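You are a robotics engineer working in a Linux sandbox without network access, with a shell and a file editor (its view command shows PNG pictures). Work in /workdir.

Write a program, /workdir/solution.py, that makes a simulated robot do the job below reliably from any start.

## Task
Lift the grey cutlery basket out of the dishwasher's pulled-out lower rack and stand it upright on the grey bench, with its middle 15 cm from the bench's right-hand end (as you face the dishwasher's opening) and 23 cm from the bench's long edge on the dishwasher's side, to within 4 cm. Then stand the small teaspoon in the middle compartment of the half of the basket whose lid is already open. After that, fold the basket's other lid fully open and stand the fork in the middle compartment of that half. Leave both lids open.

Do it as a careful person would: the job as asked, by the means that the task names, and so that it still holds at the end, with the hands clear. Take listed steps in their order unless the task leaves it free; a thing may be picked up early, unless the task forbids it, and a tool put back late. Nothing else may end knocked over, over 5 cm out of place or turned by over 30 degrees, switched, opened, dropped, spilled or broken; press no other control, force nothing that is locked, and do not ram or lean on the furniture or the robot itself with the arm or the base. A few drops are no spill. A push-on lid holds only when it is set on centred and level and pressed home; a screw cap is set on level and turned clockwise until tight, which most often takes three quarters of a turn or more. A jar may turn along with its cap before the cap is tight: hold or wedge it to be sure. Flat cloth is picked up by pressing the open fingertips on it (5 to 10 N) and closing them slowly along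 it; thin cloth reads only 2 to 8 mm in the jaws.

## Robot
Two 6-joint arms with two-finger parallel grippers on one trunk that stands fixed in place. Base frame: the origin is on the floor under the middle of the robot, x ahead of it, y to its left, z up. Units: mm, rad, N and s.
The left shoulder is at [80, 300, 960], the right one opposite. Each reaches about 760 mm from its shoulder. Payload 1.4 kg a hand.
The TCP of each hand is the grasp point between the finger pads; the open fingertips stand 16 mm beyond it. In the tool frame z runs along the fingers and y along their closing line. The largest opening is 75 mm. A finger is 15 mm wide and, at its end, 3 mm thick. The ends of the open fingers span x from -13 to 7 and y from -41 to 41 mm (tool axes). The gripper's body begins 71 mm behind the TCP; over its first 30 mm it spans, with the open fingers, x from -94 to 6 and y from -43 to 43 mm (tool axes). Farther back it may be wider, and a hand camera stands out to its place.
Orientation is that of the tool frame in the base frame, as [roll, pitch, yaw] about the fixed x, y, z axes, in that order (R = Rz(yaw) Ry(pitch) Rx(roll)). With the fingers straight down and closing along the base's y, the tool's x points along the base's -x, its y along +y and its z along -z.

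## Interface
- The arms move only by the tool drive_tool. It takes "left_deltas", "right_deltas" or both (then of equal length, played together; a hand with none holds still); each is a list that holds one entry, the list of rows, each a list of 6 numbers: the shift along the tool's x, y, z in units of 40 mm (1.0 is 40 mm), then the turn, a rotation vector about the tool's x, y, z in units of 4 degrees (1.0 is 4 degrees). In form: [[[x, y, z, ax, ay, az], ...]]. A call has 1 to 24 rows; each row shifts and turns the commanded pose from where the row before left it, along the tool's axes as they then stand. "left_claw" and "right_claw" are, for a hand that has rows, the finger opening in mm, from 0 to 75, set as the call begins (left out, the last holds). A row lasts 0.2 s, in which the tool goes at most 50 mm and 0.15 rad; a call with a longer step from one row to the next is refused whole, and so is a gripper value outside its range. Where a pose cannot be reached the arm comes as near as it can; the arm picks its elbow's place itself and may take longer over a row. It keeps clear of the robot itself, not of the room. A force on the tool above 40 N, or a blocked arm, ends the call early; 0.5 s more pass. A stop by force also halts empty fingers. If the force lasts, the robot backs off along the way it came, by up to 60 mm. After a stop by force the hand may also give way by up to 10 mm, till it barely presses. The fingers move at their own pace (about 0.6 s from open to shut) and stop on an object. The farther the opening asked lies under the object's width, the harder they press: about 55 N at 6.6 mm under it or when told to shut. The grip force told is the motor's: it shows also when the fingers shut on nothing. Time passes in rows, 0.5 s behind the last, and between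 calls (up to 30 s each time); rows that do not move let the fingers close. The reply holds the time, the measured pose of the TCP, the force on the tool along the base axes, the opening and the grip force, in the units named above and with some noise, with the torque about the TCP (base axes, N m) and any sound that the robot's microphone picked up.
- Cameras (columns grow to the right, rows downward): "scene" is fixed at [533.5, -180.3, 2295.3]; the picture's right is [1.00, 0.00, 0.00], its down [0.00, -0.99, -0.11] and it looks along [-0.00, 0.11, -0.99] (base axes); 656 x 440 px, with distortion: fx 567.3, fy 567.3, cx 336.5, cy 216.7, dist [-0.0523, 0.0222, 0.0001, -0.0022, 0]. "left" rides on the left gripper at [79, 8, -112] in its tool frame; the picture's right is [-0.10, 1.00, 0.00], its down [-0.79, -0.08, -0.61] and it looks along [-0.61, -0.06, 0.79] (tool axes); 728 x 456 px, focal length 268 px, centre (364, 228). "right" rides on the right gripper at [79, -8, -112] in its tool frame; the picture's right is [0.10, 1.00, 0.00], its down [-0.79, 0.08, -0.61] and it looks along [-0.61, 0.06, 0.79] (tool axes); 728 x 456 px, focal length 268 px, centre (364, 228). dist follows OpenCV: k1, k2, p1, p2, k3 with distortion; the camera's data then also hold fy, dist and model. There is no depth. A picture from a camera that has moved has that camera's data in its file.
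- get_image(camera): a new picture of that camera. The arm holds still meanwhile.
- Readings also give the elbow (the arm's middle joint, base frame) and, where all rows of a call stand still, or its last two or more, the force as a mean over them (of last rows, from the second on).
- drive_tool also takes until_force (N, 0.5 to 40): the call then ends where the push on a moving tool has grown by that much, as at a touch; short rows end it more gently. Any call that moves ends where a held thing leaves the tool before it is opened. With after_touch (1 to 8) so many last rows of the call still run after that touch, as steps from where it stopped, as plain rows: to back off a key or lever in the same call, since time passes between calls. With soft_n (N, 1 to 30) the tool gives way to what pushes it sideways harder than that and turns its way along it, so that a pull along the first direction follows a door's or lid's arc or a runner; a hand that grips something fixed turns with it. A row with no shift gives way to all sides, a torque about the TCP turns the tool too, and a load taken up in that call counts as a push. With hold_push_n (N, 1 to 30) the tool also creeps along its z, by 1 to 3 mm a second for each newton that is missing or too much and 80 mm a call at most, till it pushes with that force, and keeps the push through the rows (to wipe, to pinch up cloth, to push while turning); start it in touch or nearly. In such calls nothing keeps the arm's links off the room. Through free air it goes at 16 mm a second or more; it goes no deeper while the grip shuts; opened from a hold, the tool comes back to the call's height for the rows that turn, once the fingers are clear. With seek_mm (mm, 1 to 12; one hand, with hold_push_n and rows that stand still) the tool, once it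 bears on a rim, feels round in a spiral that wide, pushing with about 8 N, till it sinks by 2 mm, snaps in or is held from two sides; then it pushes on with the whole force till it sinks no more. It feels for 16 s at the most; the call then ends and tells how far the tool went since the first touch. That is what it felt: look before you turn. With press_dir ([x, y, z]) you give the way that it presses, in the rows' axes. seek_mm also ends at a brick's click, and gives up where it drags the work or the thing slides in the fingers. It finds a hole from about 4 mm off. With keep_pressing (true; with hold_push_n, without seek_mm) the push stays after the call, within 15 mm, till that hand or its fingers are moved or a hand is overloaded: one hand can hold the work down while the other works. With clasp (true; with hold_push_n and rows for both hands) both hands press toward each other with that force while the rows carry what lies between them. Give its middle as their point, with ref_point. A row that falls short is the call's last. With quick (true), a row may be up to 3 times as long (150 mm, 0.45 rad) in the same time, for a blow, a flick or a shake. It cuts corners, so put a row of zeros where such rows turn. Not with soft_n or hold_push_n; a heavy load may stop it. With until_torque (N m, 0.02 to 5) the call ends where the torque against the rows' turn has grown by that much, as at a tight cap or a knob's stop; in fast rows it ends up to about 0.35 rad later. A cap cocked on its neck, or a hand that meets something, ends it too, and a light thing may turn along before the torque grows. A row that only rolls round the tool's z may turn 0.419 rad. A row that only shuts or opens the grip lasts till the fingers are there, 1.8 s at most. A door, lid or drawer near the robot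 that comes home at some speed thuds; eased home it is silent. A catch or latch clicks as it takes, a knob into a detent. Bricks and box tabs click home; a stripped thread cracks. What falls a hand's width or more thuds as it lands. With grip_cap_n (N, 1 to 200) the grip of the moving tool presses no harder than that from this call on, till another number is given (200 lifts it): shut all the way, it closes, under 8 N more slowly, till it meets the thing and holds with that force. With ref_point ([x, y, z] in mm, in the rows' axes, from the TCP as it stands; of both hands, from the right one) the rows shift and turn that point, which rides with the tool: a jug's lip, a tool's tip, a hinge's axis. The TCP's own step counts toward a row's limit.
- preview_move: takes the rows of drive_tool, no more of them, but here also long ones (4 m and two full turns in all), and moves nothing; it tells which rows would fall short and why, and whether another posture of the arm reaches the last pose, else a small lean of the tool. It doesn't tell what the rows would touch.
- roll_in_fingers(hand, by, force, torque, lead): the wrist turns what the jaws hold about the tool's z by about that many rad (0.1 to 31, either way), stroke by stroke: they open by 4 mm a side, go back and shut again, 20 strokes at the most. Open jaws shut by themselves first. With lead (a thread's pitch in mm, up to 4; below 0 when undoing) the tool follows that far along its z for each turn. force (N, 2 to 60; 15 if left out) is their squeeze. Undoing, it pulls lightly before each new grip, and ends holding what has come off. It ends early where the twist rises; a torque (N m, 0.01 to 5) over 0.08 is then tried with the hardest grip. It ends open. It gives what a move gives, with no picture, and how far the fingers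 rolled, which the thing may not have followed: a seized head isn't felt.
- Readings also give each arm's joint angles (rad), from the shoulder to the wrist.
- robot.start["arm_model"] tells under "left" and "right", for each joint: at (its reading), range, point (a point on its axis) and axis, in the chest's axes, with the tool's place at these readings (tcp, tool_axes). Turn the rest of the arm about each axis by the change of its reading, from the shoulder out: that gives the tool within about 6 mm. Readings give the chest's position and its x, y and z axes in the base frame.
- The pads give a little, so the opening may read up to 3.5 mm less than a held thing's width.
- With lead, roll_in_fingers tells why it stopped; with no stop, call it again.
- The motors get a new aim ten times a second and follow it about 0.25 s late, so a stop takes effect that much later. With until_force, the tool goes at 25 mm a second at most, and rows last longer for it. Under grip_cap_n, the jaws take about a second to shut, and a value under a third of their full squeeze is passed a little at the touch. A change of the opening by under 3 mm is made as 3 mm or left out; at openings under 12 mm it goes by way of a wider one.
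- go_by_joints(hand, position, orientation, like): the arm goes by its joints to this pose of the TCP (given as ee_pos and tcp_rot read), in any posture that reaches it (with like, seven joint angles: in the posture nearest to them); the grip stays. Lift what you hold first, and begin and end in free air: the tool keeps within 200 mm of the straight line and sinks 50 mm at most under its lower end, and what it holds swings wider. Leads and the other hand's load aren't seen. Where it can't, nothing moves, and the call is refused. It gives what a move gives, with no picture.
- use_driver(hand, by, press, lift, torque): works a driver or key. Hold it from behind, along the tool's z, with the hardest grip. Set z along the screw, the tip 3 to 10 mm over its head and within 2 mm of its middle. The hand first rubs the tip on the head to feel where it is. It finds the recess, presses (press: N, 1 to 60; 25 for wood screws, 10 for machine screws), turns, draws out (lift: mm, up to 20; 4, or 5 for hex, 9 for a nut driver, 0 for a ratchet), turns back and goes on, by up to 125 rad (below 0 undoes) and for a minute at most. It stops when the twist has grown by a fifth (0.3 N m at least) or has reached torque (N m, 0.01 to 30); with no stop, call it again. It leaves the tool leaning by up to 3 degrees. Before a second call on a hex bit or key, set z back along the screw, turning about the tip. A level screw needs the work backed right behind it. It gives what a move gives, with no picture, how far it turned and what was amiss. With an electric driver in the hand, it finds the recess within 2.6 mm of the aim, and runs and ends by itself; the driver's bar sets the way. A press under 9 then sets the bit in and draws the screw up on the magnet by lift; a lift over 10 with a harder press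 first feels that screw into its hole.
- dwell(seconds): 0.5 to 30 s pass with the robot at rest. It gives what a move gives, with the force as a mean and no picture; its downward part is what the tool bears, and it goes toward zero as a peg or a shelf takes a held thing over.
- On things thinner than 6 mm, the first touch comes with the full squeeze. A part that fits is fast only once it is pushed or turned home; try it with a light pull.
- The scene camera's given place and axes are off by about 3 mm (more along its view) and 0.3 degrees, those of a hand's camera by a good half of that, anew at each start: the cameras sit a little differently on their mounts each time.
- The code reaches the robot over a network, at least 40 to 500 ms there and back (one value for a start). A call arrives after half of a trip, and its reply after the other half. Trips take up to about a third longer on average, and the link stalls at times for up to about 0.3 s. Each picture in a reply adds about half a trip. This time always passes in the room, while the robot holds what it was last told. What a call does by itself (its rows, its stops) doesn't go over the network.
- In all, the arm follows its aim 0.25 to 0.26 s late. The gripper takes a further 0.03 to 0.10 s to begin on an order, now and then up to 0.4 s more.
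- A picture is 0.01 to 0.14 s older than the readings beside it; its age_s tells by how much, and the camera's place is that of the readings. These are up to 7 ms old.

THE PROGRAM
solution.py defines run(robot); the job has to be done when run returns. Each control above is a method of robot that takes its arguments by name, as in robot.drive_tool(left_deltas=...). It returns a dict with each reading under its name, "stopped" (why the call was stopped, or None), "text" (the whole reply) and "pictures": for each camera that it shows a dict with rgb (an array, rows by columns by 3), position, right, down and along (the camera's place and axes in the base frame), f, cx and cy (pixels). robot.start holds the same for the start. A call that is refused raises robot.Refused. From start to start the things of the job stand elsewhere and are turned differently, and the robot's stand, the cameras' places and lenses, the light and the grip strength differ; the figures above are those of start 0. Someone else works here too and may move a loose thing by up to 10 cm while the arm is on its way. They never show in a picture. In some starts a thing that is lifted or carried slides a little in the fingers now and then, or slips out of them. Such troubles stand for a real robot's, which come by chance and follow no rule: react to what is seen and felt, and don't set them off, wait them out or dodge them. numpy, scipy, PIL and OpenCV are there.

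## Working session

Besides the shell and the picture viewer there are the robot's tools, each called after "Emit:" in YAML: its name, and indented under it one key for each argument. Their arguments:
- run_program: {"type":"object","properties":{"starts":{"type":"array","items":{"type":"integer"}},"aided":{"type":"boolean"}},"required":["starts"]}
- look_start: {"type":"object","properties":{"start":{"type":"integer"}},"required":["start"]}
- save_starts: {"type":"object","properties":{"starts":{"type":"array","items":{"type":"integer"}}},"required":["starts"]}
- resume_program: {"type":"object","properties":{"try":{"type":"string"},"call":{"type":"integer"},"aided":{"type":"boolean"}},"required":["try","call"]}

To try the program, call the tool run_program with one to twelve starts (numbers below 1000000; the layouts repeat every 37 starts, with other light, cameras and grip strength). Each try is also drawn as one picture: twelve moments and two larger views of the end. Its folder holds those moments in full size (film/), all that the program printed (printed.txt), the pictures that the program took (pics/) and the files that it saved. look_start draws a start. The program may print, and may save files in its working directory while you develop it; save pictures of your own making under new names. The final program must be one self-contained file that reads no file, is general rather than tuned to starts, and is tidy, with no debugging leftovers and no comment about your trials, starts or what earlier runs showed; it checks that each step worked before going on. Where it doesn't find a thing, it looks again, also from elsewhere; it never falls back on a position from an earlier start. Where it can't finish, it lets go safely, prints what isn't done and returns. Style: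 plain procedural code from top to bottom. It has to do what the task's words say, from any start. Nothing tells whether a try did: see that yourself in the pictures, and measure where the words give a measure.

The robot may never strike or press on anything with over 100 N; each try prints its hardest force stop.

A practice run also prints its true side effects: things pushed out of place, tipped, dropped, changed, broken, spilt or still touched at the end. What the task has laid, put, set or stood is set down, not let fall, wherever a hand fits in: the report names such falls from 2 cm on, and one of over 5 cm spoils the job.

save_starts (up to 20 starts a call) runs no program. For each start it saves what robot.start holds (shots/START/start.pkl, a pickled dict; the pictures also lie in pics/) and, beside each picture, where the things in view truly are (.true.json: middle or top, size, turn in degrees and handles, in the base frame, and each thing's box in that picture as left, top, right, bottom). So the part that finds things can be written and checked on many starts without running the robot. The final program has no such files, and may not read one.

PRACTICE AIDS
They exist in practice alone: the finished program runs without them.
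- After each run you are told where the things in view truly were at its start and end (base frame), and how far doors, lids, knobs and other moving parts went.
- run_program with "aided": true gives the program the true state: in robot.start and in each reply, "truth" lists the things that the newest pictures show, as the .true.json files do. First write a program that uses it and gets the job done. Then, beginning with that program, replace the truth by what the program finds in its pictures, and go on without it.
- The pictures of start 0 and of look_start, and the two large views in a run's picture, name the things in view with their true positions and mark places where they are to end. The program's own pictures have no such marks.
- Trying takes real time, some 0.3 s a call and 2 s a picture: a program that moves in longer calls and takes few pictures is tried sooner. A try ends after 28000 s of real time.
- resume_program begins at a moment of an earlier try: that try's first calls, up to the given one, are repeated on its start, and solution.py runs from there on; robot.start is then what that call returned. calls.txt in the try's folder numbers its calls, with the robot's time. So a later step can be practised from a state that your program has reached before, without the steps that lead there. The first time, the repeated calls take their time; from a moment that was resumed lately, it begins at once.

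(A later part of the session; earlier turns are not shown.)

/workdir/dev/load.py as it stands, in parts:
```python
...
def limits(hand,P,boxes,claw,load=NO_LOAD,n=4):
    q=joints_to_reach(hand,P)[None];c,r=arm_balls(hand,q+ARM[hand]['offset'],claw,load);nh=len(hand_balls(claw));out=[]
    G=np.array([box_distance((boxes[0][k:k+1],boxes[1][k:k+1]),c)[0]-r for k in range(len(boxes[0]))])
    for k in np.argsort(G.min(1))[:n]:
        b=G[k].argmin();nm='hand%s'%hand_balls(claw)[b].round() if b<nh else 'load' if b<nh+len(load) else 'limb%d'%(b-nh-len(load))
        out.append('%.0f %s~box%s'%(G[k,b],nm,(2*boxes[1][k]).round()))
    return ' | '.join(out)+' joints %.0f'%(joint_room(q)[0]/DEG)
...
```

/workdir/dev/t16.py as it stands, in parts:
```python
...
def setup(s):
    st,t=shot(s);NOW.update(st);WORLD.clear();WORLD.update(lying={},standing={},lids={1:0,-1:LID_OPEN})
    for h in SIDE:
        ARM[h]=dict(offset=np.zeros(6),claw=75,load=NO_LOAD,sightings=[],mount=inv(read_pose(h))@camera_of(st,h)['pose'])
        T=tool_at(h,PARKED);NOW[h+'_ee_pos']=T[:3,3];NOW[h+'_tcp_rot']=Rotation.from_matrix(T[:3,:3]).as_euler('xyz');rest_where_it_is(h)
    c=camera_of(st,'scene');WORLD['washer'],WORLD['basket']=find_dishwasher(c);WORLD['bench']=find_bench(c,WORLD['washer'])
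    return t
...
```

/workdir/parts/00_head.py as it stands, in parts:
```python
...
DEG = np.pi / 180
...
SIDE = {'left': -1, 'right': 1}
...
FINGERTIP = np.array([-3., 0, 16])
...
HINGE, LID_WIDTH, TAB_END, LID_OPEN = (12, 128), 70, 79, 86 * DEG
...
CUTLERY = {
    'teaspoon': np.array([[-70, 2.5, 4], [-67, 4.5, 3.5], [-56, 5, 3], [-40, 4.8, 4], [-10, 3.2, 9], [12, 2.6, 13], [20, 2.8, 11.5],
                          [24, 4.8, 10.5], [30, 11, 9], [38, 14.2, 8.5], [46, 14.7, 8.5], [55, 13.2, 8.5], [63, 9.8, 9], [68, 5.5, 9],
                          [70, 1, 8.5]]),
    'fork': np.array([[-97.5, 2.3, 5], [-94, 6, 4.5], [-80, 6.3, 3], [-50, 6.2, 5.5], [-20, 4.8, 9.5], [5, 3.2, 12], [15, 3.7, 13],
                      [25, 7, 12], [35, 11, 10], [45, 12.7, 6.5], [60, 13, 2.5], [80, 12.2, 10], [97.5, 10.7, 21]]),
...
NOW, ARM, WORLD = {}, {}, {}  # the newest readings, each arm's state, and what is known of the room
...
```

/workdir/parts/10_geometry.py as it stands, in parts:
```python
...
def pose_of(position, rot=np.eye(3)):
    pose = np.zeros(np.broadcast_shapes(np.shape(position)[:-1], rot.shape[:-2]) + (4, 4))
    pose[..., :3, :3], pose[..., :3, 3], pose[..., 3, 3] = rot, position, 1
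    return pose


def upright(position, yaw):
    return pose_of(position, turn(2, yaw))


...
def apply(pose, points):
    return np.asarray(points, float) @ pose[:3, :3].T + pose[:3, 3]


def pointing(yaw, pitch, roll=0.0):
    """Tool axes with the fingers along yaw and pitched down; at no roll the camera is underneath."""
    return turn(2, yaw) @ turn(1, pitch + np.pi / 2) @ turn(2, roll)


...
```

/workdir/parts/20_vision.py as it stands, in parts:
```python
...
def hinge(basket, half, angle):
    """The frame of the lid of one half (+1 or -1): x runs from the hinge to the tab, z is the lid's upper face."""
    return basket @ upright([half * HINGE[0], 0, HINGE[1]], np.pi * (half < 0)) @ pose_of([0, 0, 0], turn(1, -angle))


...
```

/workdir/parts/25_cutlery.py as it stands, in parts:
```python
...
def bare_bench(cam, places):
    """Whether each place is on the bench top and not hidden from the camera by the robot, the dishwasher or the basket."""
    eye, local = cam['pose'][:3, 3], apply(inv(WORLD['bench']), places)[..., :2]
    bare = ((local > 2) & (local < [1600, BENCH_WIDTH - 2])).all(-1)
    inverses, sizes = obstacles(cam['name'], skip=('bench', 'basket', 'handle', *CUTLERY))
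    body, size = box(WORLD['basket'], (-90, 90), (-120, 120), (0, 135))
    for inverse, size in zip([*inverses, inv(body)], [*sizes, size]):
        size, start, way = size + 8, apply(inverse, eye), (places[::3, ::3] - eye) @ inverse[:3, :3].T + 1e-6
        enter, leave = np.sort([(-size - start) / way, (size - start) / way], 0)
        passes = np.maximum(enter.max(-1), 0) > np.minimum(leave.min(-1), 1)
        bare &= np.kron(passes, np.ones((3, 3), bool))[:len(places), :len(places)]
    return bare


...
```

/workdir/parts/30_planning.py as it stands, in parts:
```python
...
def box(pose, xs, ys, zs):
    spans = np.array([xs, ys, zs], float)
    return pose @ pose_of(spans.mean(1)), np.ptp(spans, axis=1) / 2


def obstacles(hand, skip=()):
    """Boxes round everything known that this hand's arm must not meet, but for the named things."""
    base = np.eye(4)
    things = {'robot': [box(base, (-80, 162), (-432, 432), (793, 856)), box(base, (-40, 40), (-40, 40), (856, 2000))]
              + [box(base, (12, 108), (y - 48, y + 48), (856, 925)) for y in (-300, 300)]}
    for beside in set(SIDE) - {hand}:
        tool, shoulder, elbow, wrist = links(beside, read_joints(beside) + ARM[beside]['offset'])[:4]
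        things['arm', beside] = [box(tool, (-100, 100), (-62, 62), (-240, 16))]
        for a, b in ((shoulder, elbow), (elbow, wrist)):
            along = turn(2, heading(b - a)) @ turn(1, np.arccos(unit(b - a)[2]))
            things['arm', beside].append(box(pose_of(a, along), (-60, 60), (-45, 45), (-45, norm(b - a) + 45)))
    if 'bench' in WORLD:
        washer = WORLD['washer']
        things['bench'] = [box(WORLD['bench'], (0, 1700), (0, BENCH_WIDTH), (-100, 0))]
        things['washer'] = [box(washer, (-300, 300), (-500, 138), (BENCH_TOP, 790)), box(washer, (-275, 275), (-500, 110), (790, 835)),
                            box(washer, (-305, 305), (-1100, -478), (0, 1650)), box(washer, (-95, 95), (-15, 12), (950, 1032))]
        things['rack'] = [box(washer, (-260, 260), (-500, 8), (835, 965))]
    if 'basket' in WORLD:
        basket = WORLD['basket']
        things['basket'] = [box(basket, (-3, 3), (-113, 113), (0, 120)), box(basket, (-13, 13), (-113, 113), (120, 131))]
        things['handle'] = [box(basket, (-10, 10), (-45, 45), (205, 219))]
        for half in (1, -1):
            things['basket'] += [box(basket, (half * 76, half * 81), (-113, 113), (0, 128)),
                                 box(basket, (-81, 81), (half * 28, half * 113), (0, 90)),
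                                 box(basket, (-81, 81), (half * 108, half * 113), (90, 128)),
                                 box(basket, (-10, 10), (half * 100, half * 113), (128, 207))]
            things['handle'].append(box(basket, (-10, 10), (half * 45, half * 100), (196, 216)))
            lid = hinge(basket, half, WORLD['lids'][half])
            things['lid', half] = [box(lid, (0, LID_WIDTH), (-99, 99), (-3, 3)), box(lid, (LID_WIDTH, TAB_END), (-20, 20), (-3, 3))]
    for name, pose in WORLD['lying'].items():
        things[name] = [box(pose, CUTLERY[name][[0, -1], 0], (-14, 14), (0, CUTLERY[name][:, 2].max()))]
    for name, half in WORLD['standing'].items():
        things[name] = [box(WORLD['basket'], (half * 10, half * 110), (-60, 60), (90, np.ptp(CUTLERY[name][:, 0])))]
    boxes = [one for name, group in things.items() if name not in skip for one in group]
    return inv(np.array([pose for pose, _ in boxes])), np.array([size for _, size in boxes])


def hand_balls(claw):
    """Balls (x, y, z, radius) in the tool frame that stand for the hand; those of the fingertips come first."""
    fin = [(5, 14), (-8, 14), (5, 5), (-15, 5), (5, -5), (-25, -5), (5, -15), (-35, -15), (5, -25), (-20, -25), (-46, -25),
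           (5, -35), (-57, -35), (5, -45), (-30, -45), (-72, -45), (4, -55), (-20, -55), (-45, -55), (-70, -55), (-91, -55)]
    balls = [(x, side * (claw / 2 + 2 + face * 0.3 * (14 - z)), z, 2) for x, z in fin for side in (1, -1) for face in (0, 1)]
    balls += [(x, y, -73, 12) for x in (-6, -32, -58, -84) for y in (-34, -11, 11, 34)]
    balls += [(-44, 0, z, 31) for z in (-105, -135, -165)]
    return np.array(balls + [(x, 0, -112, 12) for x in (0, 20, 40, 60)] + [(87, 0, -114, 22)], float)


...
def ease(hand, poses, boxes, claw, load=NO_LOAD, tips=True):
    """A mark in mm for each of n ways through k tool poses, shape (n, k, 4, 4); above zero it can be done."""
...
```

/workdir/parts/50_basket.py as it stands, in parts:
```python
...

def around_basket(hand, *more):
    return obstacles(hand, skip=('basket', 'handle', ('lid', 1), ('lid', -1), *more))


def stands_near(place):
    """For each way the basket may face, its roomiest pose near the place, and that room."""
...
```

```bash
cd /workdir; python3 - <<'E'
s=open('parts/30_planning.py').read()
s=s.replace('''def obstacles(hand, skip=()):
    """Boxes round everything known that this hand's arm must not meet, but for the named things."""
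    base = np.eye(4)
''','''def obstacles(hand, skip=(), **supposed):
    """Boxes round all that this hand's arm must not meet, but for the named things, in the room as known or as supposed."""
    world, base = {**WORLD, **supposed}, np.eye(4)
''')
a=s.index("    if 'bench' in WORLD:");b=s.index("    boxes = [one for")
s=s[:a]+s[a:b].replace("WORLD","world")+s[b:]
s=s.replace("""        things['handle'] = [box(basket, (-10, 10), (-45, 45), (205, 219))]""","""        things['bar'] = [box(basket, (-10, 10), (-45, 45), (205, 219))]""")
s=s.replace("""box(basket, (-10, 10), (half * 100, half * 113), (128, 207))]
            things['handle'].append(box(basket, (-10, 10), (half * 45, half * 100), (196, 216)))""","""box(basket, (-10, 10), (half * 100, half * 113), (128, 207))]
            things['bar'].append(box(basket, (-10, 10), (half * 45, half * 100), (196, 216)))""")
s=s.replace("things['lid', half] = [box(lid","things['basket'] += [box(lid")
s=s.replace('''def hand_balls''','''def around_basket(hand, *more):
    return obstacles(hand, skip=('basket', 'bar', *more))


def hand_balls''')
open('parts/30_planning.py','w').write(s)
s=open('parts/25_cutlery.py').read()
s=s.replace("obstacles(cam['name'], skip=('bench', 'basket', 'handle', *CUTLERY))","around_basket(cam['name'], 'bench', *CUTLERY)")
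open('parts/25_cutlery.py','w').write(s)
E
cat > parts/55_lids.py <<'E'
# ---------------------------------------------------------------- the lids

def plan_lid(hand, half, basket, count=3000):
    """The best way for the shut fingers to come under the lid's tab and sweep it open, and its mark."""
    random, start = np.random.default_rng(0), WORLD['lids'][half]
    skew, pitch, roll = random.uniform([-1.2, 0, -np.pi], [1.2, 0.6, np.pi], (count, 3)).T
    rot = basket[:3, :3] @ pointing(np.pi * (half > 0) + skew, pitch, roll)
    tips = [apply(hinge(basket, half, start), [[TAB_END + 22, 0, -26], [TAB_END - 5, 0, -24], [TAB_END - 5, 0, 8]])]
    tips += [apply(hinge(basket, half, angle), [[LID_WIDTH + 1, 0, 3]]) for angle in np.linspace(min(start + 0.3, LID_OPEN), LID_OPEN, 6)]
    tips += [apply(hinge(basket, half, LID_OPEN), [[TAB_END, 0, -45]])]
    ways = pose_of(np.vstack(tips) - (rot @ FINGERTIP)[:, None], rot[:, None])
    marks = ease(hand, ways[:, [0, 1, 5, -2, -1]], around_basket(hand), 0)
    able = np.flatnonzero(marks > 0)
    if len(able):
        close = obstacles(hand, basket=basket, lids={1: LID_OPEN, -1: LID_OPEN})
        marks[able] = np.minimum(marks[able], 4 * ease(hand, ways[able][:, [1, 3, 5, -2]], close, 0, tips=False))
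    choice = np.argmax(np.minimum(marks, 30) - 30 * pitch - 8 * np.maximum(np.cos(roll), 0) - 15 * np.abs(skew) - 100 * (marks < 5))
    return ways[choice], marks[choice] - 15 * abs(skew[choice])
E
cat > dev/t33.py <<'E'
from t16 import *
for s,P in ((22,[(262,-283,0),(258,-285,-5),(262,-283,180)]),(0,[(322,-39,255),(322,-39,225),(322,-39,300),(322,-39,0),(322,-39,75)])):
  t=setup(s)
  for x,y,a in P:
    st=upright([x,y,710],a*DEG);WORLD['basket']=st
    for h in SIDE:
        t0=time.time();w,m=plan_lid(h,1,st);R=(inv(st)@w[0])[:3,:3]
        if m>-20: print(s,a,h,round(m,1),'z',R[:,2]*57,'x',R[:,0]*57,round(time.time()-t0,2),limits(h,w[-2],obstacles(h,lids={1:LID_OPEN,-1:LID_OPEN}),0,n=3))
E
python3 dev/t33.py
```

```text
22 0 left -13.7 z [-38.7 -41.9  -0.1] x [ 36.2 -33.4 -28.7] 0.03 -4 hand[-57. -17. -35.   2.]~box[20. 55. 20.] | -2 hand[-15.   2.   5.   2.]~box[ 9. 40.  6.] | -2 hand[ 5. -2. 14.  2.]~box[ 70. 198.   6.] joints 9
22 -5 left -17.0 z [-25.  -51.2  -1.2] x [ 47.1 -23.5  21.9] 0.02 -17 hand[-84. -34. -73.  12.]~box[20. 13. 79.] | -10 hand[-58. -11. -73.  12.]~box[ 70. 198.   6.] | -10 hand[-45.  23. -55.   2.]~box[20. 55. 20.] joints 3
22 180 left -4.5 z [-54.7  16.2  -0.4] x [-14.5 -48.2  26.8] 0.1 -51 limb0~box[120.  90. 354.] | -46 hand[ -44.    0. -135.   31.]~box[96. 96. 69.] | -34 limb3~box[  80.   80. 1144.] joints 1
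22 180 right -3.4 z [-55.7  11.3  -4.6] x [11.3 55.9  0.2] 0.21 -25 hand[  87.    0. -114.   22.]~box[96. 96. 69.] | -5 hand[ 5. -2. 14.  2.]~box[ 9. 40.  6.] | -3 hand[-8.  2. 14.  2.]~box[ 70. 198.   6.] joints 1
0 255 left -18.0 z [-22.5  52.3  -3.3] x [-15.4 -10.  -54. ] 0.02 -4 hand[-8. -2. 14.  2.]~box[ 9. 40.  6.] | -4 hand[ 5. -2.  5.  2.]~box[ 70. 198.   6.] | -3 hand[  87.    0. -114.   22.]~box[242. 864.  63.] joints 3
0 255 right 2.4 z [-56.3  -4.8  -7.6] x [  2.  -53.7  19.1] 0.11 -4 hand[ 5. -2. 14.  2.]~box[ 9. 40.  6.] | -4 hand[-8. -2. 14.  2.]~box[ 70. 198.   6.] | 4 hand[ 5.  2. 14.  2.]~box[20. 90. 14.] joints 15
0 225 left -17.1 z [-40.8  39.8  -1.8] x [-38.9 -40.4 -10.3] 0.06 -4 hand[ 5. -5.  5.  2.]~box[ 70. 198.   6.] | -4 hand[5. 2. 5. 2.]~box[ 9. 40.  6.] | 3 hand[ 5.  2. 14.  2.]~box[20. 90. 14.] joints 8
0 225 right -3.0 z [-46.9 -26.1 -19.1] x [ 16.9 -48.5  24.7] 0.14 -5 hand[-15.   5.   5.   2.]~box[ 9. 40.  6.] | -3 hand[-8. -2. 14.  2.]~box[ 70. 198.   6.] | 5 hand[-8.  2. 14.  2.]~box[20. 90. 14.] joints 20
0 300 right -4.8 z [-55.    8.5 -12.5] x [-6.3 30.3 47.9] 0.1 -29 limb1~box[520. 508. 130.] | -5 hand[-8.  2. 14.  2.]~box[ 70. 198.   6.] | -3 hand[ 5.  2. 14.  2.]~box[ 9. 40.  6.] joints 14
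0 0 left -19.4 z [-22.5 -51.6  -9.2] x [ -9.7  13.9 -54.4] 0.03 -5 hand[-8.  2. 14.  2.]~box[ 9. 40.  6.] | -4 hand[ 5.  2. 14.  2.]~box[ 70. 198.   6.] | 0 hand[ -6. -34. -73.  12.]~box[20. 55. 20.] joints 8
0 0 right -16.2 z [-25.6  42.8 -27.6] x [-18.2  21.1  49.7] 0.02 -54 limb0~box[520. 508. 130.] | -4 hand[-8.  2. 14.  2.]~box[ 70. 198.   6.] | -1 hand[ 5.  2. 14.  2.]~box[ 9. 40.  6.] joints 17
0 75 left -0.7 z [-52.3 -20.9  -8.6] x [-16.8  50.4 -20.6] 0.19 -4 hand[-8. -2. 14.  2.]~box[ 9. 40.  6.] | -2 hand[ 5.  2. 14.  2.]~box[ 70. 198.   6.] | 5 hand[-8. -2. 14.  2.]~box[20. 90. 14.] joints 26
```

```bash
cd /workdir; ls; ls parts dev runs; wc -l parts/*; cat dev/mk.sh; cat parts/00_head* parts/10_geometry*
```

```text
__pycache__
dev
parts
pics
runs
shots
solution.py
start0
view
dev:
a1.py
a2.py
a3.py
a4.py
base.py
c008.pkl
cams007.pkl
cut.pkl
e1.py
e2.py
e3.py
e4.py
e5.py
fake.py
fit007.pkl
hfit.py
kin0.py
load.py
log_tail.py
mk.sh
mont.py
r008.pkl
t1.py
t10.py
t11.py
t12.py
t13.py
t14.py
t15.py
t16.py
t17.py
t18.py
t19.py
t2.py
t20.py
t21.py
t22.py
t23.py
t24.py
t25.py
t26.py
t27.py
t28.py
t29.py
t3.py
t30.py
t31.py
t32.py
t33.py
t4.py
t5.py
t6.py
t7.py
t8.py
t9.py
tab.py
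v1.py
v2.py
v3.py
viz.py
vp.py

parts:
00_head.py
10_geometry.py
20_vision.py
25_cutlery.py
30_planning.py
40_motion.py
45_looking.py
50_basket.py
55_lids.py
60_cutlery.py
90_run.py

runs:
003_start0
004_start0
005_start0
006_start0
007_start0
008_start21
009_start21
010_start21
011_start21
012_start1
012_start14
012_start17
012_start26
012_start3
012_start8
013_start21
   49 parts/00_head.py
   98 parts/10_geometry.py
  245 parts/20_vision.py
   94 parts/25_cutlery.py
  140 parts/30_planning.py
  119 parts/40_motion.py
  135 parts/45_looking.py
  119 parts/50_basket.py
   18 parts/55_lids.py
  173 parts/60_cutlery.py
   18 parts/90_run.py
 1208 total
#!/bin/bash
# mk.sh [extra files]: development build
cd /workdir; python3 - "$@" <<'P'
import glob,sys
open('solution.py','w').write('\n\n\n'.join(open(f).read().strip('\n') for f in sorted(glob.glob('parts/[0-9]*.py'))+sys.argv[1:]+['dev/log_tail.py'])+'\n')
P
python3 -m py_compile solution.py
"""Moves the cutlery basket from the dishwasher to the bench and stands the teaspoon and the fork in it.

Lengths are in mm, angles in rad, and a pose is a 4 x 4 matrix in the robot's base frame.
"""
import cv2
import numpy as np
from numpy.linalg import inv, norm
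from scipy.optimize import least_squares
from scipy.spatial.transform import Rotation

DEG = np.pi / 180

# The robot.
SIDE = {'left': -1, 'right': 1}
UPPER_ARM, FOREARM, WRIST_LINK, HAND_LINK = 264, np.array([245., 0, 60]), 74, np.array([44, 0, 166.3])
JOINT_LOW = np.array([-2.583, -1.536, 0.035, -1.536, 0.035, -2.059])
JOINT_HIGH = np.array([3.019, 2.059, 3.054, 1.536, 3.107, 2.059])
FRICTION = np.array([0.12, 0.33, 0.3, 0.22, 0.24, 0.27]) * DEG
FINGERTIP = np.array([-3., 0, 16])
OFFSET_SPREAD = np.array([0.6, 3, 4, 5, 2, 3]) * DEG
PARKED = np.array([0, -45, 112, 78, 90, 0]) * DEG
AT_WORK = np.array([0, 28, 103, 49, 90, 0]) * DEG

# The furniture.
BENCH_TOP, BENCH_WIDTH = 710, 730
RACK_FLOOR, RACK_GRIP_HEIGHT = 837, 1020

# The basket, in its own frame: origin under its middle, y along its handle.
BAR_MIDDLE, BAR_BOW, POST = 213.3, 13.5, 106.5
HINGE, LID_WIDTH, TAB_END, LID_OPEN = (12, 128), 70, 79, 86 * DEG

# The cutlery as it lies, from the handle's end to the head: place along it, half width, height of its edge.
CUTLERY = {
    'teaspoon': np.array([[-70, 2.5, 4], [-67, 4.5, 3.5], [-56, 5, 3], [-40, 4.8, 4], [-10, 3.2, 9], [12, 2.6, 13], [20, 2.8, 11.5],
                          [24, 4.8, 10.5], [30, 11, 9], [38, 14.2, 8.5], [46, 14.7, 8.5], [55, 13.2, 8.5], [63, 9.8, 9], [68, 5.5, 9],
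                          [70, 1, 8.5]]),
    'fork': np.array([[-97.5, 2.3, 5], [-94, 6, 4.5], [-80, 6.3, 3], [-50, 6.2, 5.5], [-20, 4.8, 9.5], [5, 3.2, 12], [15, 3.7, 13],
                      [25, 7, 12], [35, 11, 10], [45, 12.7, 6.5], [60, 13, 2.5], [80, 12.2, 10], [97.5, 10.7, 21]]),
}
END_GRIP = {'teaspoon': 22, 'fork': 42}

NO_LOAD = np.zeros((0, 4))
NOW, ARM, WORLD = {}, {}, {}  # the newest readings, each arm's state, and what is known of the room


class Setback(Exception):
    """A step did not go as it should."""


# ---------------------------------------------------------------- geometry and kinematics

def turn(axis, angle):
    """Rotation matrices about the x, y or z axis (0, 1, 2), for one angle or many."""
    c, s = np.cos(angle), np.sin(angle)
    i, j = (axis + 1) % 3, (axis + 2) % 3
    rot = np.zeros(np.shape(angle) + (3, 3))
    rot[..., axis, axis] = 1
    rot[..., i, i], rot[..., i, j], rot[..., j, i], rot[..., j, j] = c, -s, s, c
    return rot


def spin(vector):
    return Rotation.from_rotvec(vector).as_matrix()


def spin_vector(rot):
    return Rotation.from_matrix(rot).as_rotvec()


def unit(v):
    return v / norm(v, axis=-1, keepdims=True)


def heading(v):
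    return np.arctan2(v[1], v[0])


def pose_of(position, rot=np.eye(3)):
    pose = np.zeros(np.broadcast_shapes(np.shape(position)[:-1], rot.shape[:-2]) + (4, 4))
    pose[..., :3, :3], pose[..., :3, 3], pose[..., 3, 3] = rot, position, 1
    return pose


def upright(position, yaw):
    return pose_of(position, turn(2, yaw))


def shifted(pose, shift):
    """The pose moved along the base axes."""
    return pose_of(pose[..., :3, 3] + shift, pose[..., :3, :3])


def apply(pose, points):
    return np.asarray(points, float) @ pose[:3, :3].T + pose[:3, 3]


def pointing(yaw, pitch, roll=0.0):
    """Tool axes with the fingers along yaw and pitched down; at no roll the camera is underneath."""
    return turn(2, yaw) @ turn(1, pitch + np.pi / 2) @ turn(2, roll)


def between(start, end, step=25.0, turn_step=0.07):
    """Poses along the straight way from start to end, the end included."""
    twist = spin_vector(end[:3, :3] @ start[:3, :3].T)
    shift = end[:3, 3] - start[:3, 3]
    count = int(max(norm(shift) / step, norm(twist) / turn_step)) + 1
    part = np.arange(1, count + 1)[:, None] / count
    return pose_of(start[:3, 3] + part * shift, spin(part * twist) @ start[:3, :3])


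def links(hand, q):
    """Tool pose, and the shoulder, elbow, wrist and hand joints, for joint angles of shape (..., 6)."""
    side = SIDE[hand]
    swing = turn(2, side * q[..., 0])
    shoulder = [60, -300 * side, 960] + swing @ [20, 0, 0]
    elbow = shoulder + swing @ turn(1, q[..., 1]) @ [0, 0, UPPER_ARM]
    wrist = elbow + swing @ turn(1, q[..., 1] + q[..., 2] - np.pi / 2) @ FOREARM
    bend = swing @ turn(1, q[..., 1] + q[..., 2] + q[..., 3] - np.pi / 2)
    knuckle = wrist + bend @ [WRIST_LINK, 0, 0]
    rot = bend @ turn(2, side * (np.pi / 2 - q[..., 4])) @ turn(0, side * q[..., 5]) @ turn(1, np.pi / 2)
    return pose_of(knuckle + rot @ HAND_LINK, rot), shoulder, elbow, wrist, knuckle, bend[..., 2]


def tool_at(hand, q):
    return links(hand, q)[0]


def joints_for(hand, pose):
    """Joint angles for tool poses of shape (..., 4, 4); NaN where the arm is too short."""
    side = SIDE[hand]
    x, y, z = np.moveaxis(pose[..., :3, 3] - pose[..., :3, :3] @ HAND_LINK - [60, -300 * side, 960], -1, 0)
    swing = np.arctan2(y, x)
    rot = turn(2, -swing) @ pose[..., :3, :3] @ turn(1, -np.pi / 2)
    yaw = np.arcsin(np.clip(rot[..., 1, 0], -1, 1))
    pitch = np.arctan2(-rot[..., 2, 0], rot[..., 0, 0])
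    rest = turn(2, -yaw) @ turn(1, -pitch) @ rot
    out, up = np.hypot(x, y) - 20 - WRIST_LINK * np.cos(pitch), z + WRIST_LINK * np.sin(pitch)
    lower = norm(FOREARM)
    cos = (out ** 2 + up ** 2 - UPPER_ARM ** 2 - lower ** 2) / (2 * UPPER_ARM * lower)
    fold = np.arccos(np.where(np.abs(cos) <= 1, cos, np.nan))
    lift = np.arctan2(out, up) - np.arctan2(lower * np.sin(fold), UPPER_ARM + lower * np.cos(fold))
    elbow = fold + np.arctan2(FOREARM[2], FOREARM[0])
    wrist = (pitch - lift - elbow + 1.5 * np.pi) % (2 * np.pi) - np.pi
    roll = np.arctan2(rest[..., 2, 1], rest[..., 1, 1])
    return np.stack([side * swing, lift, elbow, wrist, np.pi / 2 - side * yaw, side * roll], -1)
```

```bash
cd /workdir; cat parts/20_vision* parts/25_cutlery*
```

```text
# ---------------------------------------------------------------- pictures

def camera_of(reply, name):
    """A picture with its lens and its pose, whose axes are the picture's right, down and along.

    Its light is the logarithm of its colours, with tint counting more than shade, and NaN where the hand hides the room.
    """
    picture = reply['pictures'][name]
    rgb, axes = np.asarray(picture['rgb'], np.float32), np.array([picture['right'], picture['down'], picture['along']]).T
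    lens = np.array([[picture['f'], 0, picture['cx']], [0, picture.get('fy', picture['f']), picture['cy']], [0, 0, 1]])
    light = np.log(cv2.GaussianBlur(rgb, (0, 0), 0.6) + 8)
    return {'name': name, 'rgb': rgb, 'light': 5 * light - 4 * light.mean(2, keepdims=True), 'lens': lens,
            'dist': np.array(picture.get('dist', np.zeros(5)), float), 'pose': pose_of(picture['position'], spin(spin_vector(axes)))}


def project(cam, points):
    local = apply(inv(cam['pose']), points)
    x, y = np.moveaxis(np.clip(local[..., :2] / np.maximum(local[..., 2:], 1e-3), -3, 3), -1, 0)
    k1, k2, p1, p2, k3 = cam['dist']
    r2 = x * x + y * y
    gain = 1 + r2 * (k1 + r2 * (k2 + r2 * k3))
    bent = [x * gain + 2 * p1 * x * y + p2 * (r2 + 2 * x * x), y * gain + 2 * p2 * x * y + p1 * (r2 + 2 * y * y)]
    return np.stack(bent, -1) * np.diag(cam['lens'])[:2] + cam['lens'][:2, 2]


def rays(cam, pixels):
    flat = cv2.undistortPoints(np.asarray(pixels, float).reshape(-1, 1, 2), cam['lens'], cam['dist'])[:, 0]
    return unit(np.c_[flat, np.ones(len(flat))]) @ cam['pose'][:3, :3].T


def on_level(cam, pixels, height):
    way, eye = rays(cam, pixels), cam['pose'][:3, 3]
    return eye + way * (height - eye[2]) / way[:, 2:]


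def sample(image, pixels):
    """The image at a two-dimensional array of pixel places; NaN outside it."""
    return cv2.remap(image, pixels.astype(np.float32), None, cv2.INTER_LINEAR,
                     borderMode=cv2.BORDER_CONSTANT, borderValue=(np.nan,) * 4)


def hide_hand(cam, tool, opening):
    """Marks the part of a hand camera's picture that shows the hand itself."""
    finger = np.array([[7, -2, 18], [7, 6, 18], [-10, -2, 18], [8, 26, -48], [8, 30, -72], [8, -2, -72], [-95, -2, -55]]) + [0, opening / 2, 0]
    body = [(x, y, z) for x in (-95, 10) for y in (-48, 48) for z in (-65, -150)]
    for part in (finger, finger * [1, -1, 1], body):
        cv2.fillConvexPoly(cam['light'], cv2.convexHull(np.int32(project(cam, apply(tool, part)))), (np.nan,) * 3)


def in_view(cam, pixels):
    return np.isfinite(sample(cam['light'], pixels[None])[0, :, 0])


def edge_misfit(cam):
    """A function that tells how far each straight edge in the picture is from running in given directions."""
    grey = np.uint8(255 * (cam['rgb'].mean(2) / 255) ** 0.7)
    ends = cv2.createLineSegmentDetector().detect(grey)[0][:, 0]
    length = norm(ends[:, :2] - ends[:, 2:], axis=1)
    useful = (length > 18) & in_view(cam, (ends[:, :2] + ends[:, 2:]) / 2)
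    ends, length = ends[useful], length[useful]
    first, second = rays(cam, ends[:, :2]), rays(cam, ends[:, 2:])
    normal, middle = unit(np.cross(first, second)), unit(first + second)

    def misfit(directions):
        error = directions @ normal.T / np.sqrt(np.maximum(1 - (directions @ middle.T) ** 2, 0.01))
        return np.take_along_axis(error, np.abs(error).argmin(-2)[..., None, :], -2)[..., 0, :]
    return misfit, length


def level_directions(cam):
    """Yaws in a quarter turn, and how much straight edge runs along or across each."""
    misfit, length = edge_misfit(cam)
    yaws = np.arange(0, 90, 0.1) * DEG
    return yaws, np.exp(-(misfit(turn(2, -yaws)[:, :2]) / 0.015) ** 2) @ length


def camera_twist(cam, yaws):
    """The small rotation that squares the picture with the room's edges, and its covariance."""
    misfit, length = edge_misfit(cam)
    room = np.vstack([turn(2, -yaw)[:2] for yaw in yaws] + [[0, 0, 1]])
    tries = np.mgrid[-9:10, -9:10, -9:10].reshape(3, -1).T * DEG
    support = np.concatenate([np.exp(-(misfit(room @ spin(part)) / 0.015) ** 2) @ length for part in np.array_split(tries, 20)])
    fit = least_squares(lambda twist: misfit(room @ spin(twist)) * np.sqrt(length) / 0.04, tries[support.argmax()], loss='cauchy')
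    return fit.x, inv(fit.jac.T @ fit.jac + np.eye(3))


# ---------------------------------------------------------------- finding the basket and the furniture

def teal_patches(cam):
    """The outlines of the teal things in the picture, as arrays of pixel places."""
    red, green, blue = cv2.split(cv2.GaussianBlur(cam['rgb'], (0, 0), 0.7))
    teal = (np.minimum(green, 1.3 * blue) - red) / (green + red + 16)
    teal = (teal - np.percentile(teal[teal < 0.08], 75)) * (blue < 1.4 * green)
    level = np.maximum(0.06, 0.4 * cv2.dilate(teal, np.ones((5, 5))))
    fine = np.uint8(cv2.resize(teal - level, None, fx=2, fy=2) > 0)
    outlines = cv2.findContours(fine, cv2.RETR_EXTERNAL, cv2.CHAIN_APPROX_NONE)[0]
    return [outline[:, 0] / 2 - 0.25 for outline in outlines if cv2.contourArea(outline) > 60]


def handle_distance(points):
    """Signed distance from points in the basket's frame to its arched handle."""
    x, y, z = np.abs(points[..., 0]), np.abs(points[..., 1]), points[..., 2]
    arch = np.abs(np.maximum(z - BAR_MIDDLE + BAR_BOW * (y / POST) ** 2, y - POST))
    across, through = x - 6.8, np.maximum(arch - 2.3, 131 - z)
    return np.hypot(np.maximum(across, 0), np.maximum(through, 0)) + np.minimum(np.maximum(across, through), 0) - 3.4


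def nearest_to_handle(basket, eyes, ways):
    """For each ray, the point where it comes closest to the handle, in the basket's frame."""
    eyes, ways = apply(inv(basket), eyes)[:, None], (ways @ basket[:3, :3])[:, None]
    depth = np.sum(([0, 0, 180] - eyes) * ways, -1)
    for steps in (np.arange(-130, 131, 4), np.arange(-3, 3.1, 0.75)):
        points = eyes + (depth + steps)[..., None] * ways
        depth = depth + steps[handle_distance(points).argmin(1), None]
    return (eyes + depth[..., None] * ways)[:, 0], depth[:, 0]


def outline_rays(cam, basket, within):
    """For the teal outlines near the handle: eye, ray, outward direction and angle per pixel, one row a point."""
    rows = [np.zeros((0, 10))]
    for outline in teal_patches(cam):
        outward = unit(np.roll(outline, -4, 0) - np.roll(outline, 4, 0) + 1e-6)[:, ::-1] * [-1, 1]
        chosen = np.flatnonzero(in_view(cam, outline + 2 * outward))[::1 + len(outline) // 400]
        if len(chosen) > 20:
            way = rays(cam, outline[chosen])
            eye, beside = np.tile(cam['pose'][:3, 3], (len(way), 1)), rays(cam, (outline + outward)[chosen]) - way
            near = handle_distance(nearest_to_handle(basket, eye, way)[0]) < within
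            rows.append(np.c_[eye, way, unit(beside), norm(beside, axis=1)][near & (near.mean() > 0.3)])
    return np.vstack(rows)


def fit_basket(cams, basket, spread):
    """The basket's pose from the outline of its handle, or None.

    spread tells how far the guess may be off: along the basket's x, y and z, then about them.
    """
    rows = np.vstack([outline_rays(cam, basket, 2.5 * spread[0] + 10) for cam in cams])
    if len(rows) < 60:
        return None
    bar, change = pose_of([0, 0, BAR_MIDDLE]), np.zeros(6)
    for loose in np.r_[np.geomspace(1.5 * spread[0], 0.3, 24), [0.3] * 6]:
        found = basket @ bar @ pose_of(change[:3], spin(change[3:])) @ inv(bar)
        points, depth = nearest_to_handle(found, rows[:, :3], rows[:, 3:6])
        error, pixel = handle_distance(points), np.abs(depth) * rows[:, 9]
        normal = handle_distance(points[:, None] + 0.3 * np.eye(3)) - handle_distance(points[:, None] - 0.3 * np.eye(3))
        way, outward = rows[:, 3:6] @ found[:3, :3], rows[:, 6:9] @ found[:3, :3]
        normal = unit(normal - way * np.sum(normal * way, 1, keepdims=True) + 1e-9)
        facing = np.sum(normal * outward, 1) > 0.6
        slope, scale = np.c_[normal, np.cross(points - bar[:3, 3], normal)], np.hypot(loose, 0.7 * pixel)
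        weight = 0.2 * facing / (scale * (1 + (error / scale / 1.5) ** 2)) ** 2
        stiffness = slope.T @ (slope * weight[:, None]) + np.diag(1 / np.square(spread))
        change = change + np.linalg.solve(stiffness, slope.T @ (weight * error) - change / np.square(spread))
    close = facing & (np.abs(error) < 0.6 + pixel)
    return found if close.mean() > 0.45 and np.ptp(points[close, 1]) > 70 else None


def hinge(basket, half, angle):
    """The frame of the lid of one half (+1 or -1): x runs from the hinge to the tab, z is the lid's upper face."""
    return basket @ upright([half * HINGE[0], 0, HINGE[1]], np.pi * (half < 0)) @ pose_of([0, 0, 0], turn(1, -angle))


def lid_angle(cam, basket, half):
    """The angle at which the grid of the lid fits the picture best, and how well it fits there."""
    ribs = [(x, y, 0, 0, 1) for x in (10, 24, 45, 58) for y in np.arange(-97.5, 98, 15)]
    bars = [(x, y, 0, 1, 0) for x in (35, LID_WIDTH - 1.5) for y in np.arange(-90, 91, 15)]
    grid = np.array(ribs + bars)
    across, along = 4.5 * grid[:, [3, 4, 2]], 4 * grid[:, [4, 3, 2]]
    shifts = np.mgrid[-3:3.1:1.5, -4:4.1:1.33, 0:1].reshape(3, -1).T[:, None]
    light = cam['light'].mean(2)
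    fits = []
    for angle in np.arange(-2, 92, 0.75) * DEG:
        lid = hinge(basket, half, angle)
        middle, *round_it = (sample(light, project(cam, apply(lid, grid[:, :3] + shifts + step)))
                             for step in (0, across, -across, along, -along))
        change = np.tanh(np.abs(np.array(round_it) - middle) / 0.3)
        fits.append((np.nan_to_num(change[:2].min(0) - change[2:].mean(0)).mean(1).max(), angle))
    return max(fits)[::-1]


def teal_bars(cam, height):
    """Middle, yaw and length of each slender teal thing, taken to lie at the given height."""
    bars = []
    for outline in teal_patches(cam):
        flat = np.float32(on_level(cam, outline, height)[:, :2])
        along = cv2.fitLine(flat, cv2.DIST_HUBER, 0, 0.01, 0.01)[:2, 0]
        lengthwise, crosswise = flat @ along, flat @ [-along[1], along[0]]
        if np.ptp(lengthwise) > 120:
            middle = turn(2, heading(along)) @ [(lengthwise.min() + lengthwise.max()) / 2, np.median(crosswise), height]
            bars.append((middle, heading(along), np.ptp(lengthwise)))
    return bars


def find_dishwasher(cam):
    """Poses of the rack's grip (y points the way the rack is pulled out) and of the basket behind it."""
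    yaws, support = level_directions(cam)
    for grip, grip_yaw, grip_length in teal_bars(cam, RACK_GRIP_HEIGHT):
        for bar, bar_yaw, bar_length in teal_bars(cam, RACK_FLOOR + BAR_MIDDLE):
            if abs(np.cos(bar_yaw - grip_yaw)) > 0.5 or norm(grip - bar) > 300 or bar_length < grip_length + 15:
                continue
            off = (yaws - grip_yaw + np.pi / 4) % (np.pi / 2) - np.pi / 4
            yaw = grip_yaw + off[np.argmax(support * (np.abs(off) < 5 * DEG))]
            yaw += np.pi * (turn(2, yaw)[:, 1] @ (grip - bar) < 0)
            across = bar_yaw + np.pi / 2
            across += np.pi * (turn(2, across)[:, 0] @ bar > 0)
            basket = fit_basket([cam], upright(bar - [0, 0, BAR_MIDDLE], across), [10, 10, 1, 0.01, 0.01, 0.1])
            if basket is not None:
                return upright(grip * [1, 1, 0], yaw), basket
    return None


def plan_view(cam, frame, xs, ys):
    """The picture laid flat on the frame's xy plane; rows run along ys and columns along xs."""
    x, y = np.meshgrid(xs, ys)
    return sample(cam['rgb'], project(cam, apply(frame, np.stack([x, y, 0 * x], -1))))


def find_bench(cam, washer):
    """Pose of the bench top's corner between its right-hand end and its edge on the dishwasher's side.

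    x runs along that edge and y across the bench.
    """
    yaws, support = level_directions(cam)
    off = (yaws - heading(washer[:, 0]) + np.pi / 4) % (np.pi / 2) - np.pi / 4
    best, corner = 0, None
    for _ in range(2):
        peak = off[support.argmax()]
        support = support * (np.abs(off - peak) > 4 * DEG)
        frame = upright(washer[:3, 3] + [0, 0, BENCH_TOP], heading(washer[:, 0]) + peak)
        xs, ys = np.arange(-1000, 600, 2.0), np.arange(-600, 900, 2.0)
        view = cv2.GaussianBlur(plan_view(cam, frame, xs, ys), (0, 0), 1)
        light = np.log(view.mean(2) + 4)
        tint = (view[..., 0] - view[..., 2]) / (view.sum(2) + 12)
        front = norm(np.stack(np.meshgrid(xs, ys - 350), -1), axis=2) < 110
        unlike = np.maximum(np.abs(tint - np.nanmedian(tint[front])) / 0.14, (np.nanmedian(light[front]) - light) / 1.8)
        grey = np.clip(1.5 - 2 * unlike, 0, 1)
        end = np.nansum(grey[:, 4:] - grey[:, :-4], 0)
        edge = np.nansum(grey[4:] - grey[:-4], 1)
        span = BENCH_WIDTH // 2
        edges = edge[:-span] - edge[span:]
        if min(end.max(), edges.max()) > max(best, 60):
            best = min(end.max(), edges.max())
            corner = frame @ pose_of([xs[end.argmax() + 2], ys[edges.argmax() + 2], 0])
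    return corner


# ---------------------------------------------------------------- finding the cutlery

def outline_of(name):
    """Points all round a piece of cutlery, in its own frame, and their outward normals."""
    shape = CUTLERY[name]
    loop = np.vstack([shape, shape[::-1] * [1, -1, 1], shape[:1]])
    run = np.r_[0, np.cumsum(norm(np.diff(loop, axis=0), axis=1))]
    places = np.arange(0, run[-1], 2.5)
    points, ahead = (np.stack([np.interp(places + more, run, column) for column in loop.T], 1) for more in (0, 0.1))
    return points, unit((ahead - points)[:, [1, 0, 2]] * [-1, 1, 0])


def outline_strength(cam, points, normals, poses, width):
    """For each pose, how well the picture has an edge all along the outline and a calm surface beyond."""
    edge, beside = (project(cam, spots @ poses[:, :3, :3].transpose(0, 2, 1) + poses[:, None, :3, 3])
                    for spots in (points, points + width * normals))
    inside, outside, beyond = (sample(cam['light'], edge + out * (beside - edge)) for out in (-1, 1, 3))
    shading = outside - beyond
    signs = np.nan_to_num(np.tanh(norm(inside - outside - 0.8 * shading, axis=2)) - np.tanh(norm(shading, axis=2)))
    headward = points[:, 0] > np.percentile(points[:, 0], 58)
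    parts = np.array([np.average(signs, 1, 1e-6 + (1 + 3 * normals[:, 0] ** 2) * (side * points[:, 1] > 0) * end)
                      for side in (1, -1) for end in (headward, ~headward)])
    return parts.mean(0) - 0.7 * parts.std(0)


def fit_outline(cam, points, normals, pose, spread):
    """The pose near a guess at which the outline fits best, and its strength; spread is in the pose's axes."""
    pixel = norm(pose[:3, 3] - cam['pose'][:3, 3]) / cam['lens'][0, 0]
    random, middle, deviation = np.random.default_rng(0), np.zeros(6), np.diag(spread)
    for width in np.geomspace(max(2.6, pixel), np.clip(2 * pixel, 1, max(1.65, pixel)), 9):
        tries = middle + random.normal(size=(400, 6)) @ deviation
        strength = outline_strength(cam, points, normals, pose @ pose_of(tries[:, :3], spin(tries[:, 3:])), width)
        best = tries[np.argsort(0.002 * np.square(tries / spread).sum(1) - strength)[:30]]
        middle, deviation = best.mean(0), np.linalg.cholesky(np.cov(best.T) + np.diag(np.square(spread)) * 1e-4).T
    pose = pose @ pose_of(middle[:3], spin(middle[3:]))
    return pose, outline_strength(cam, points, normals, pose[None], width)[0]


def track_piece(cam, name, pose, pivot, spread):
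    """Like fit_outline, for as much of a piece as is in view; spread is about a pivot in the piece's frame."""
    points, normals = outline_of(name)
    seen = in_view(cam, project(cam, apply(pose, points + 5 * normals))) & in_view(cam, project(cam, apply(pose, points + [6, 0, 0])))
    if seen.sum() < 30:
        return pose, 0
    found, strength = fit_outline(cam, points[seen] - pivot, normals[seen], pose @ pose_of(pivot), spread)
    return found @ pose_of(-pivot), strength


def bare_bench(cam, places):
    """Whether each place is on the bench top and not hidden from the camera by the robot, the dishwasher or the basket."""
    eye, local = cam['pose'][:3, 3], apply(inv(WORLD['bench']), places)[..., :2]
    bare = ((local > 2) & (local < [1600, BENCH_WIDTH - 2])).all(-1)
    inverses, sizes = around_basket(cam['name'], 'bench', *CUTLERY)
    body, size = box(WORLD['basket'], (-90, 90), (-120, 120), (0, 135))
    for inverse, size in zip([*inverses, inv(body)], [*sizes, size]):
        size, start, way = size + 8, apply(inverse, eye), (places[::3, ::3] - eye) @ inverse[:3, :3].T + 1e-6
        enter, leave = np.sort([(-size - start) / way, (size - start) / way], 0)
        passes = np.maximum(enter.max(-1), 0) > np.minimum(leave.min(-1), 1)
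        bare &= np.kron(passes, np.ones((3, 3), bool))[:len(places), :len(places)]
    return bare


def find_cutlery(cam, centre, reach, height_doubt):
    """(merit, name, pose) of what looks like a fork or a teaspoon within reach of a place, the likeliest first."""
    step = 2.0
    span = np.arange(-reach - 120, reach + 120, step)
    places = np.stack([*np.meshgrid(span + centre[0], span + centre[1]), np.full((len(span), len(span)), BENCH_TOP)], -1)
    view = sample(cam['light'], project(cam, places + [0, 0, 7]))
    known = np.isfinite(view).all(2) & bare_bench(cam, places)
    if not known.any():
        return []
    view[~known] = np.median(view[known], 0)
    ground = cv2.medianBlur(np.uint8(np.clip(view * 36, 0, 255)), 25) / 36
    odd = np.float32(np.tanh(norm(view - ground, axis=2) / 0.8) * known)
    allowed = known & (norm(places[..., :2] - centre[:2], axis=2) < reach)
    finds = []
    for name in CUTLERY:
        matches, tried = [], []
        for yaw in np.arange(0, 360, 4) * DEG:
            body = np.zeros((115, 115), np.uint8)
            cv2.fillPoly(body, [np.int32(((outline_of(name)[0] @ turn(2, yaw).T)[:, :2] / step + 57) * 16)], 1, shift=4)
            ring = cv2.dilate(body, np.ones((11, 11))) - cv2.dilate(body, np.ones((3, 3)))
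            score = cv2.filter2D(odd, -1, np.float32(body / body.sum() - 1.5 * ring / ring.sum())) * allowed
            matches.append((score.max(), places.reshape(-1, 3)[score.argmax()], yaw))
        for score, place, yaw in sorted(matches, key=lambda match: -match[0]):
            if len(tried) < 4 and score > 0.1 and all(norm(place - p) > 40 or np.cos(yaw - y) < 0.9 for p, y in tried):
                tried.append((place, yaw))
                pose, strength = fit_outline(cam, *outline_of(name), upright(place, yaw), [7, 3, height_doubt, 1e-3, 1e-3, 0.05])
                finds.append((strength * (1.15 if name == 'fork' else 1), name, pose))
    distinct = []
    for find in sorted(finds, key=lambda find: -find[0]):
        if all((np.abs(apply(inv(pose), find[2][:3, 3])[:2]) > [90, 20]).any() for _, _, pose in distinct):
            distinct.append(find)
    return distinct
```

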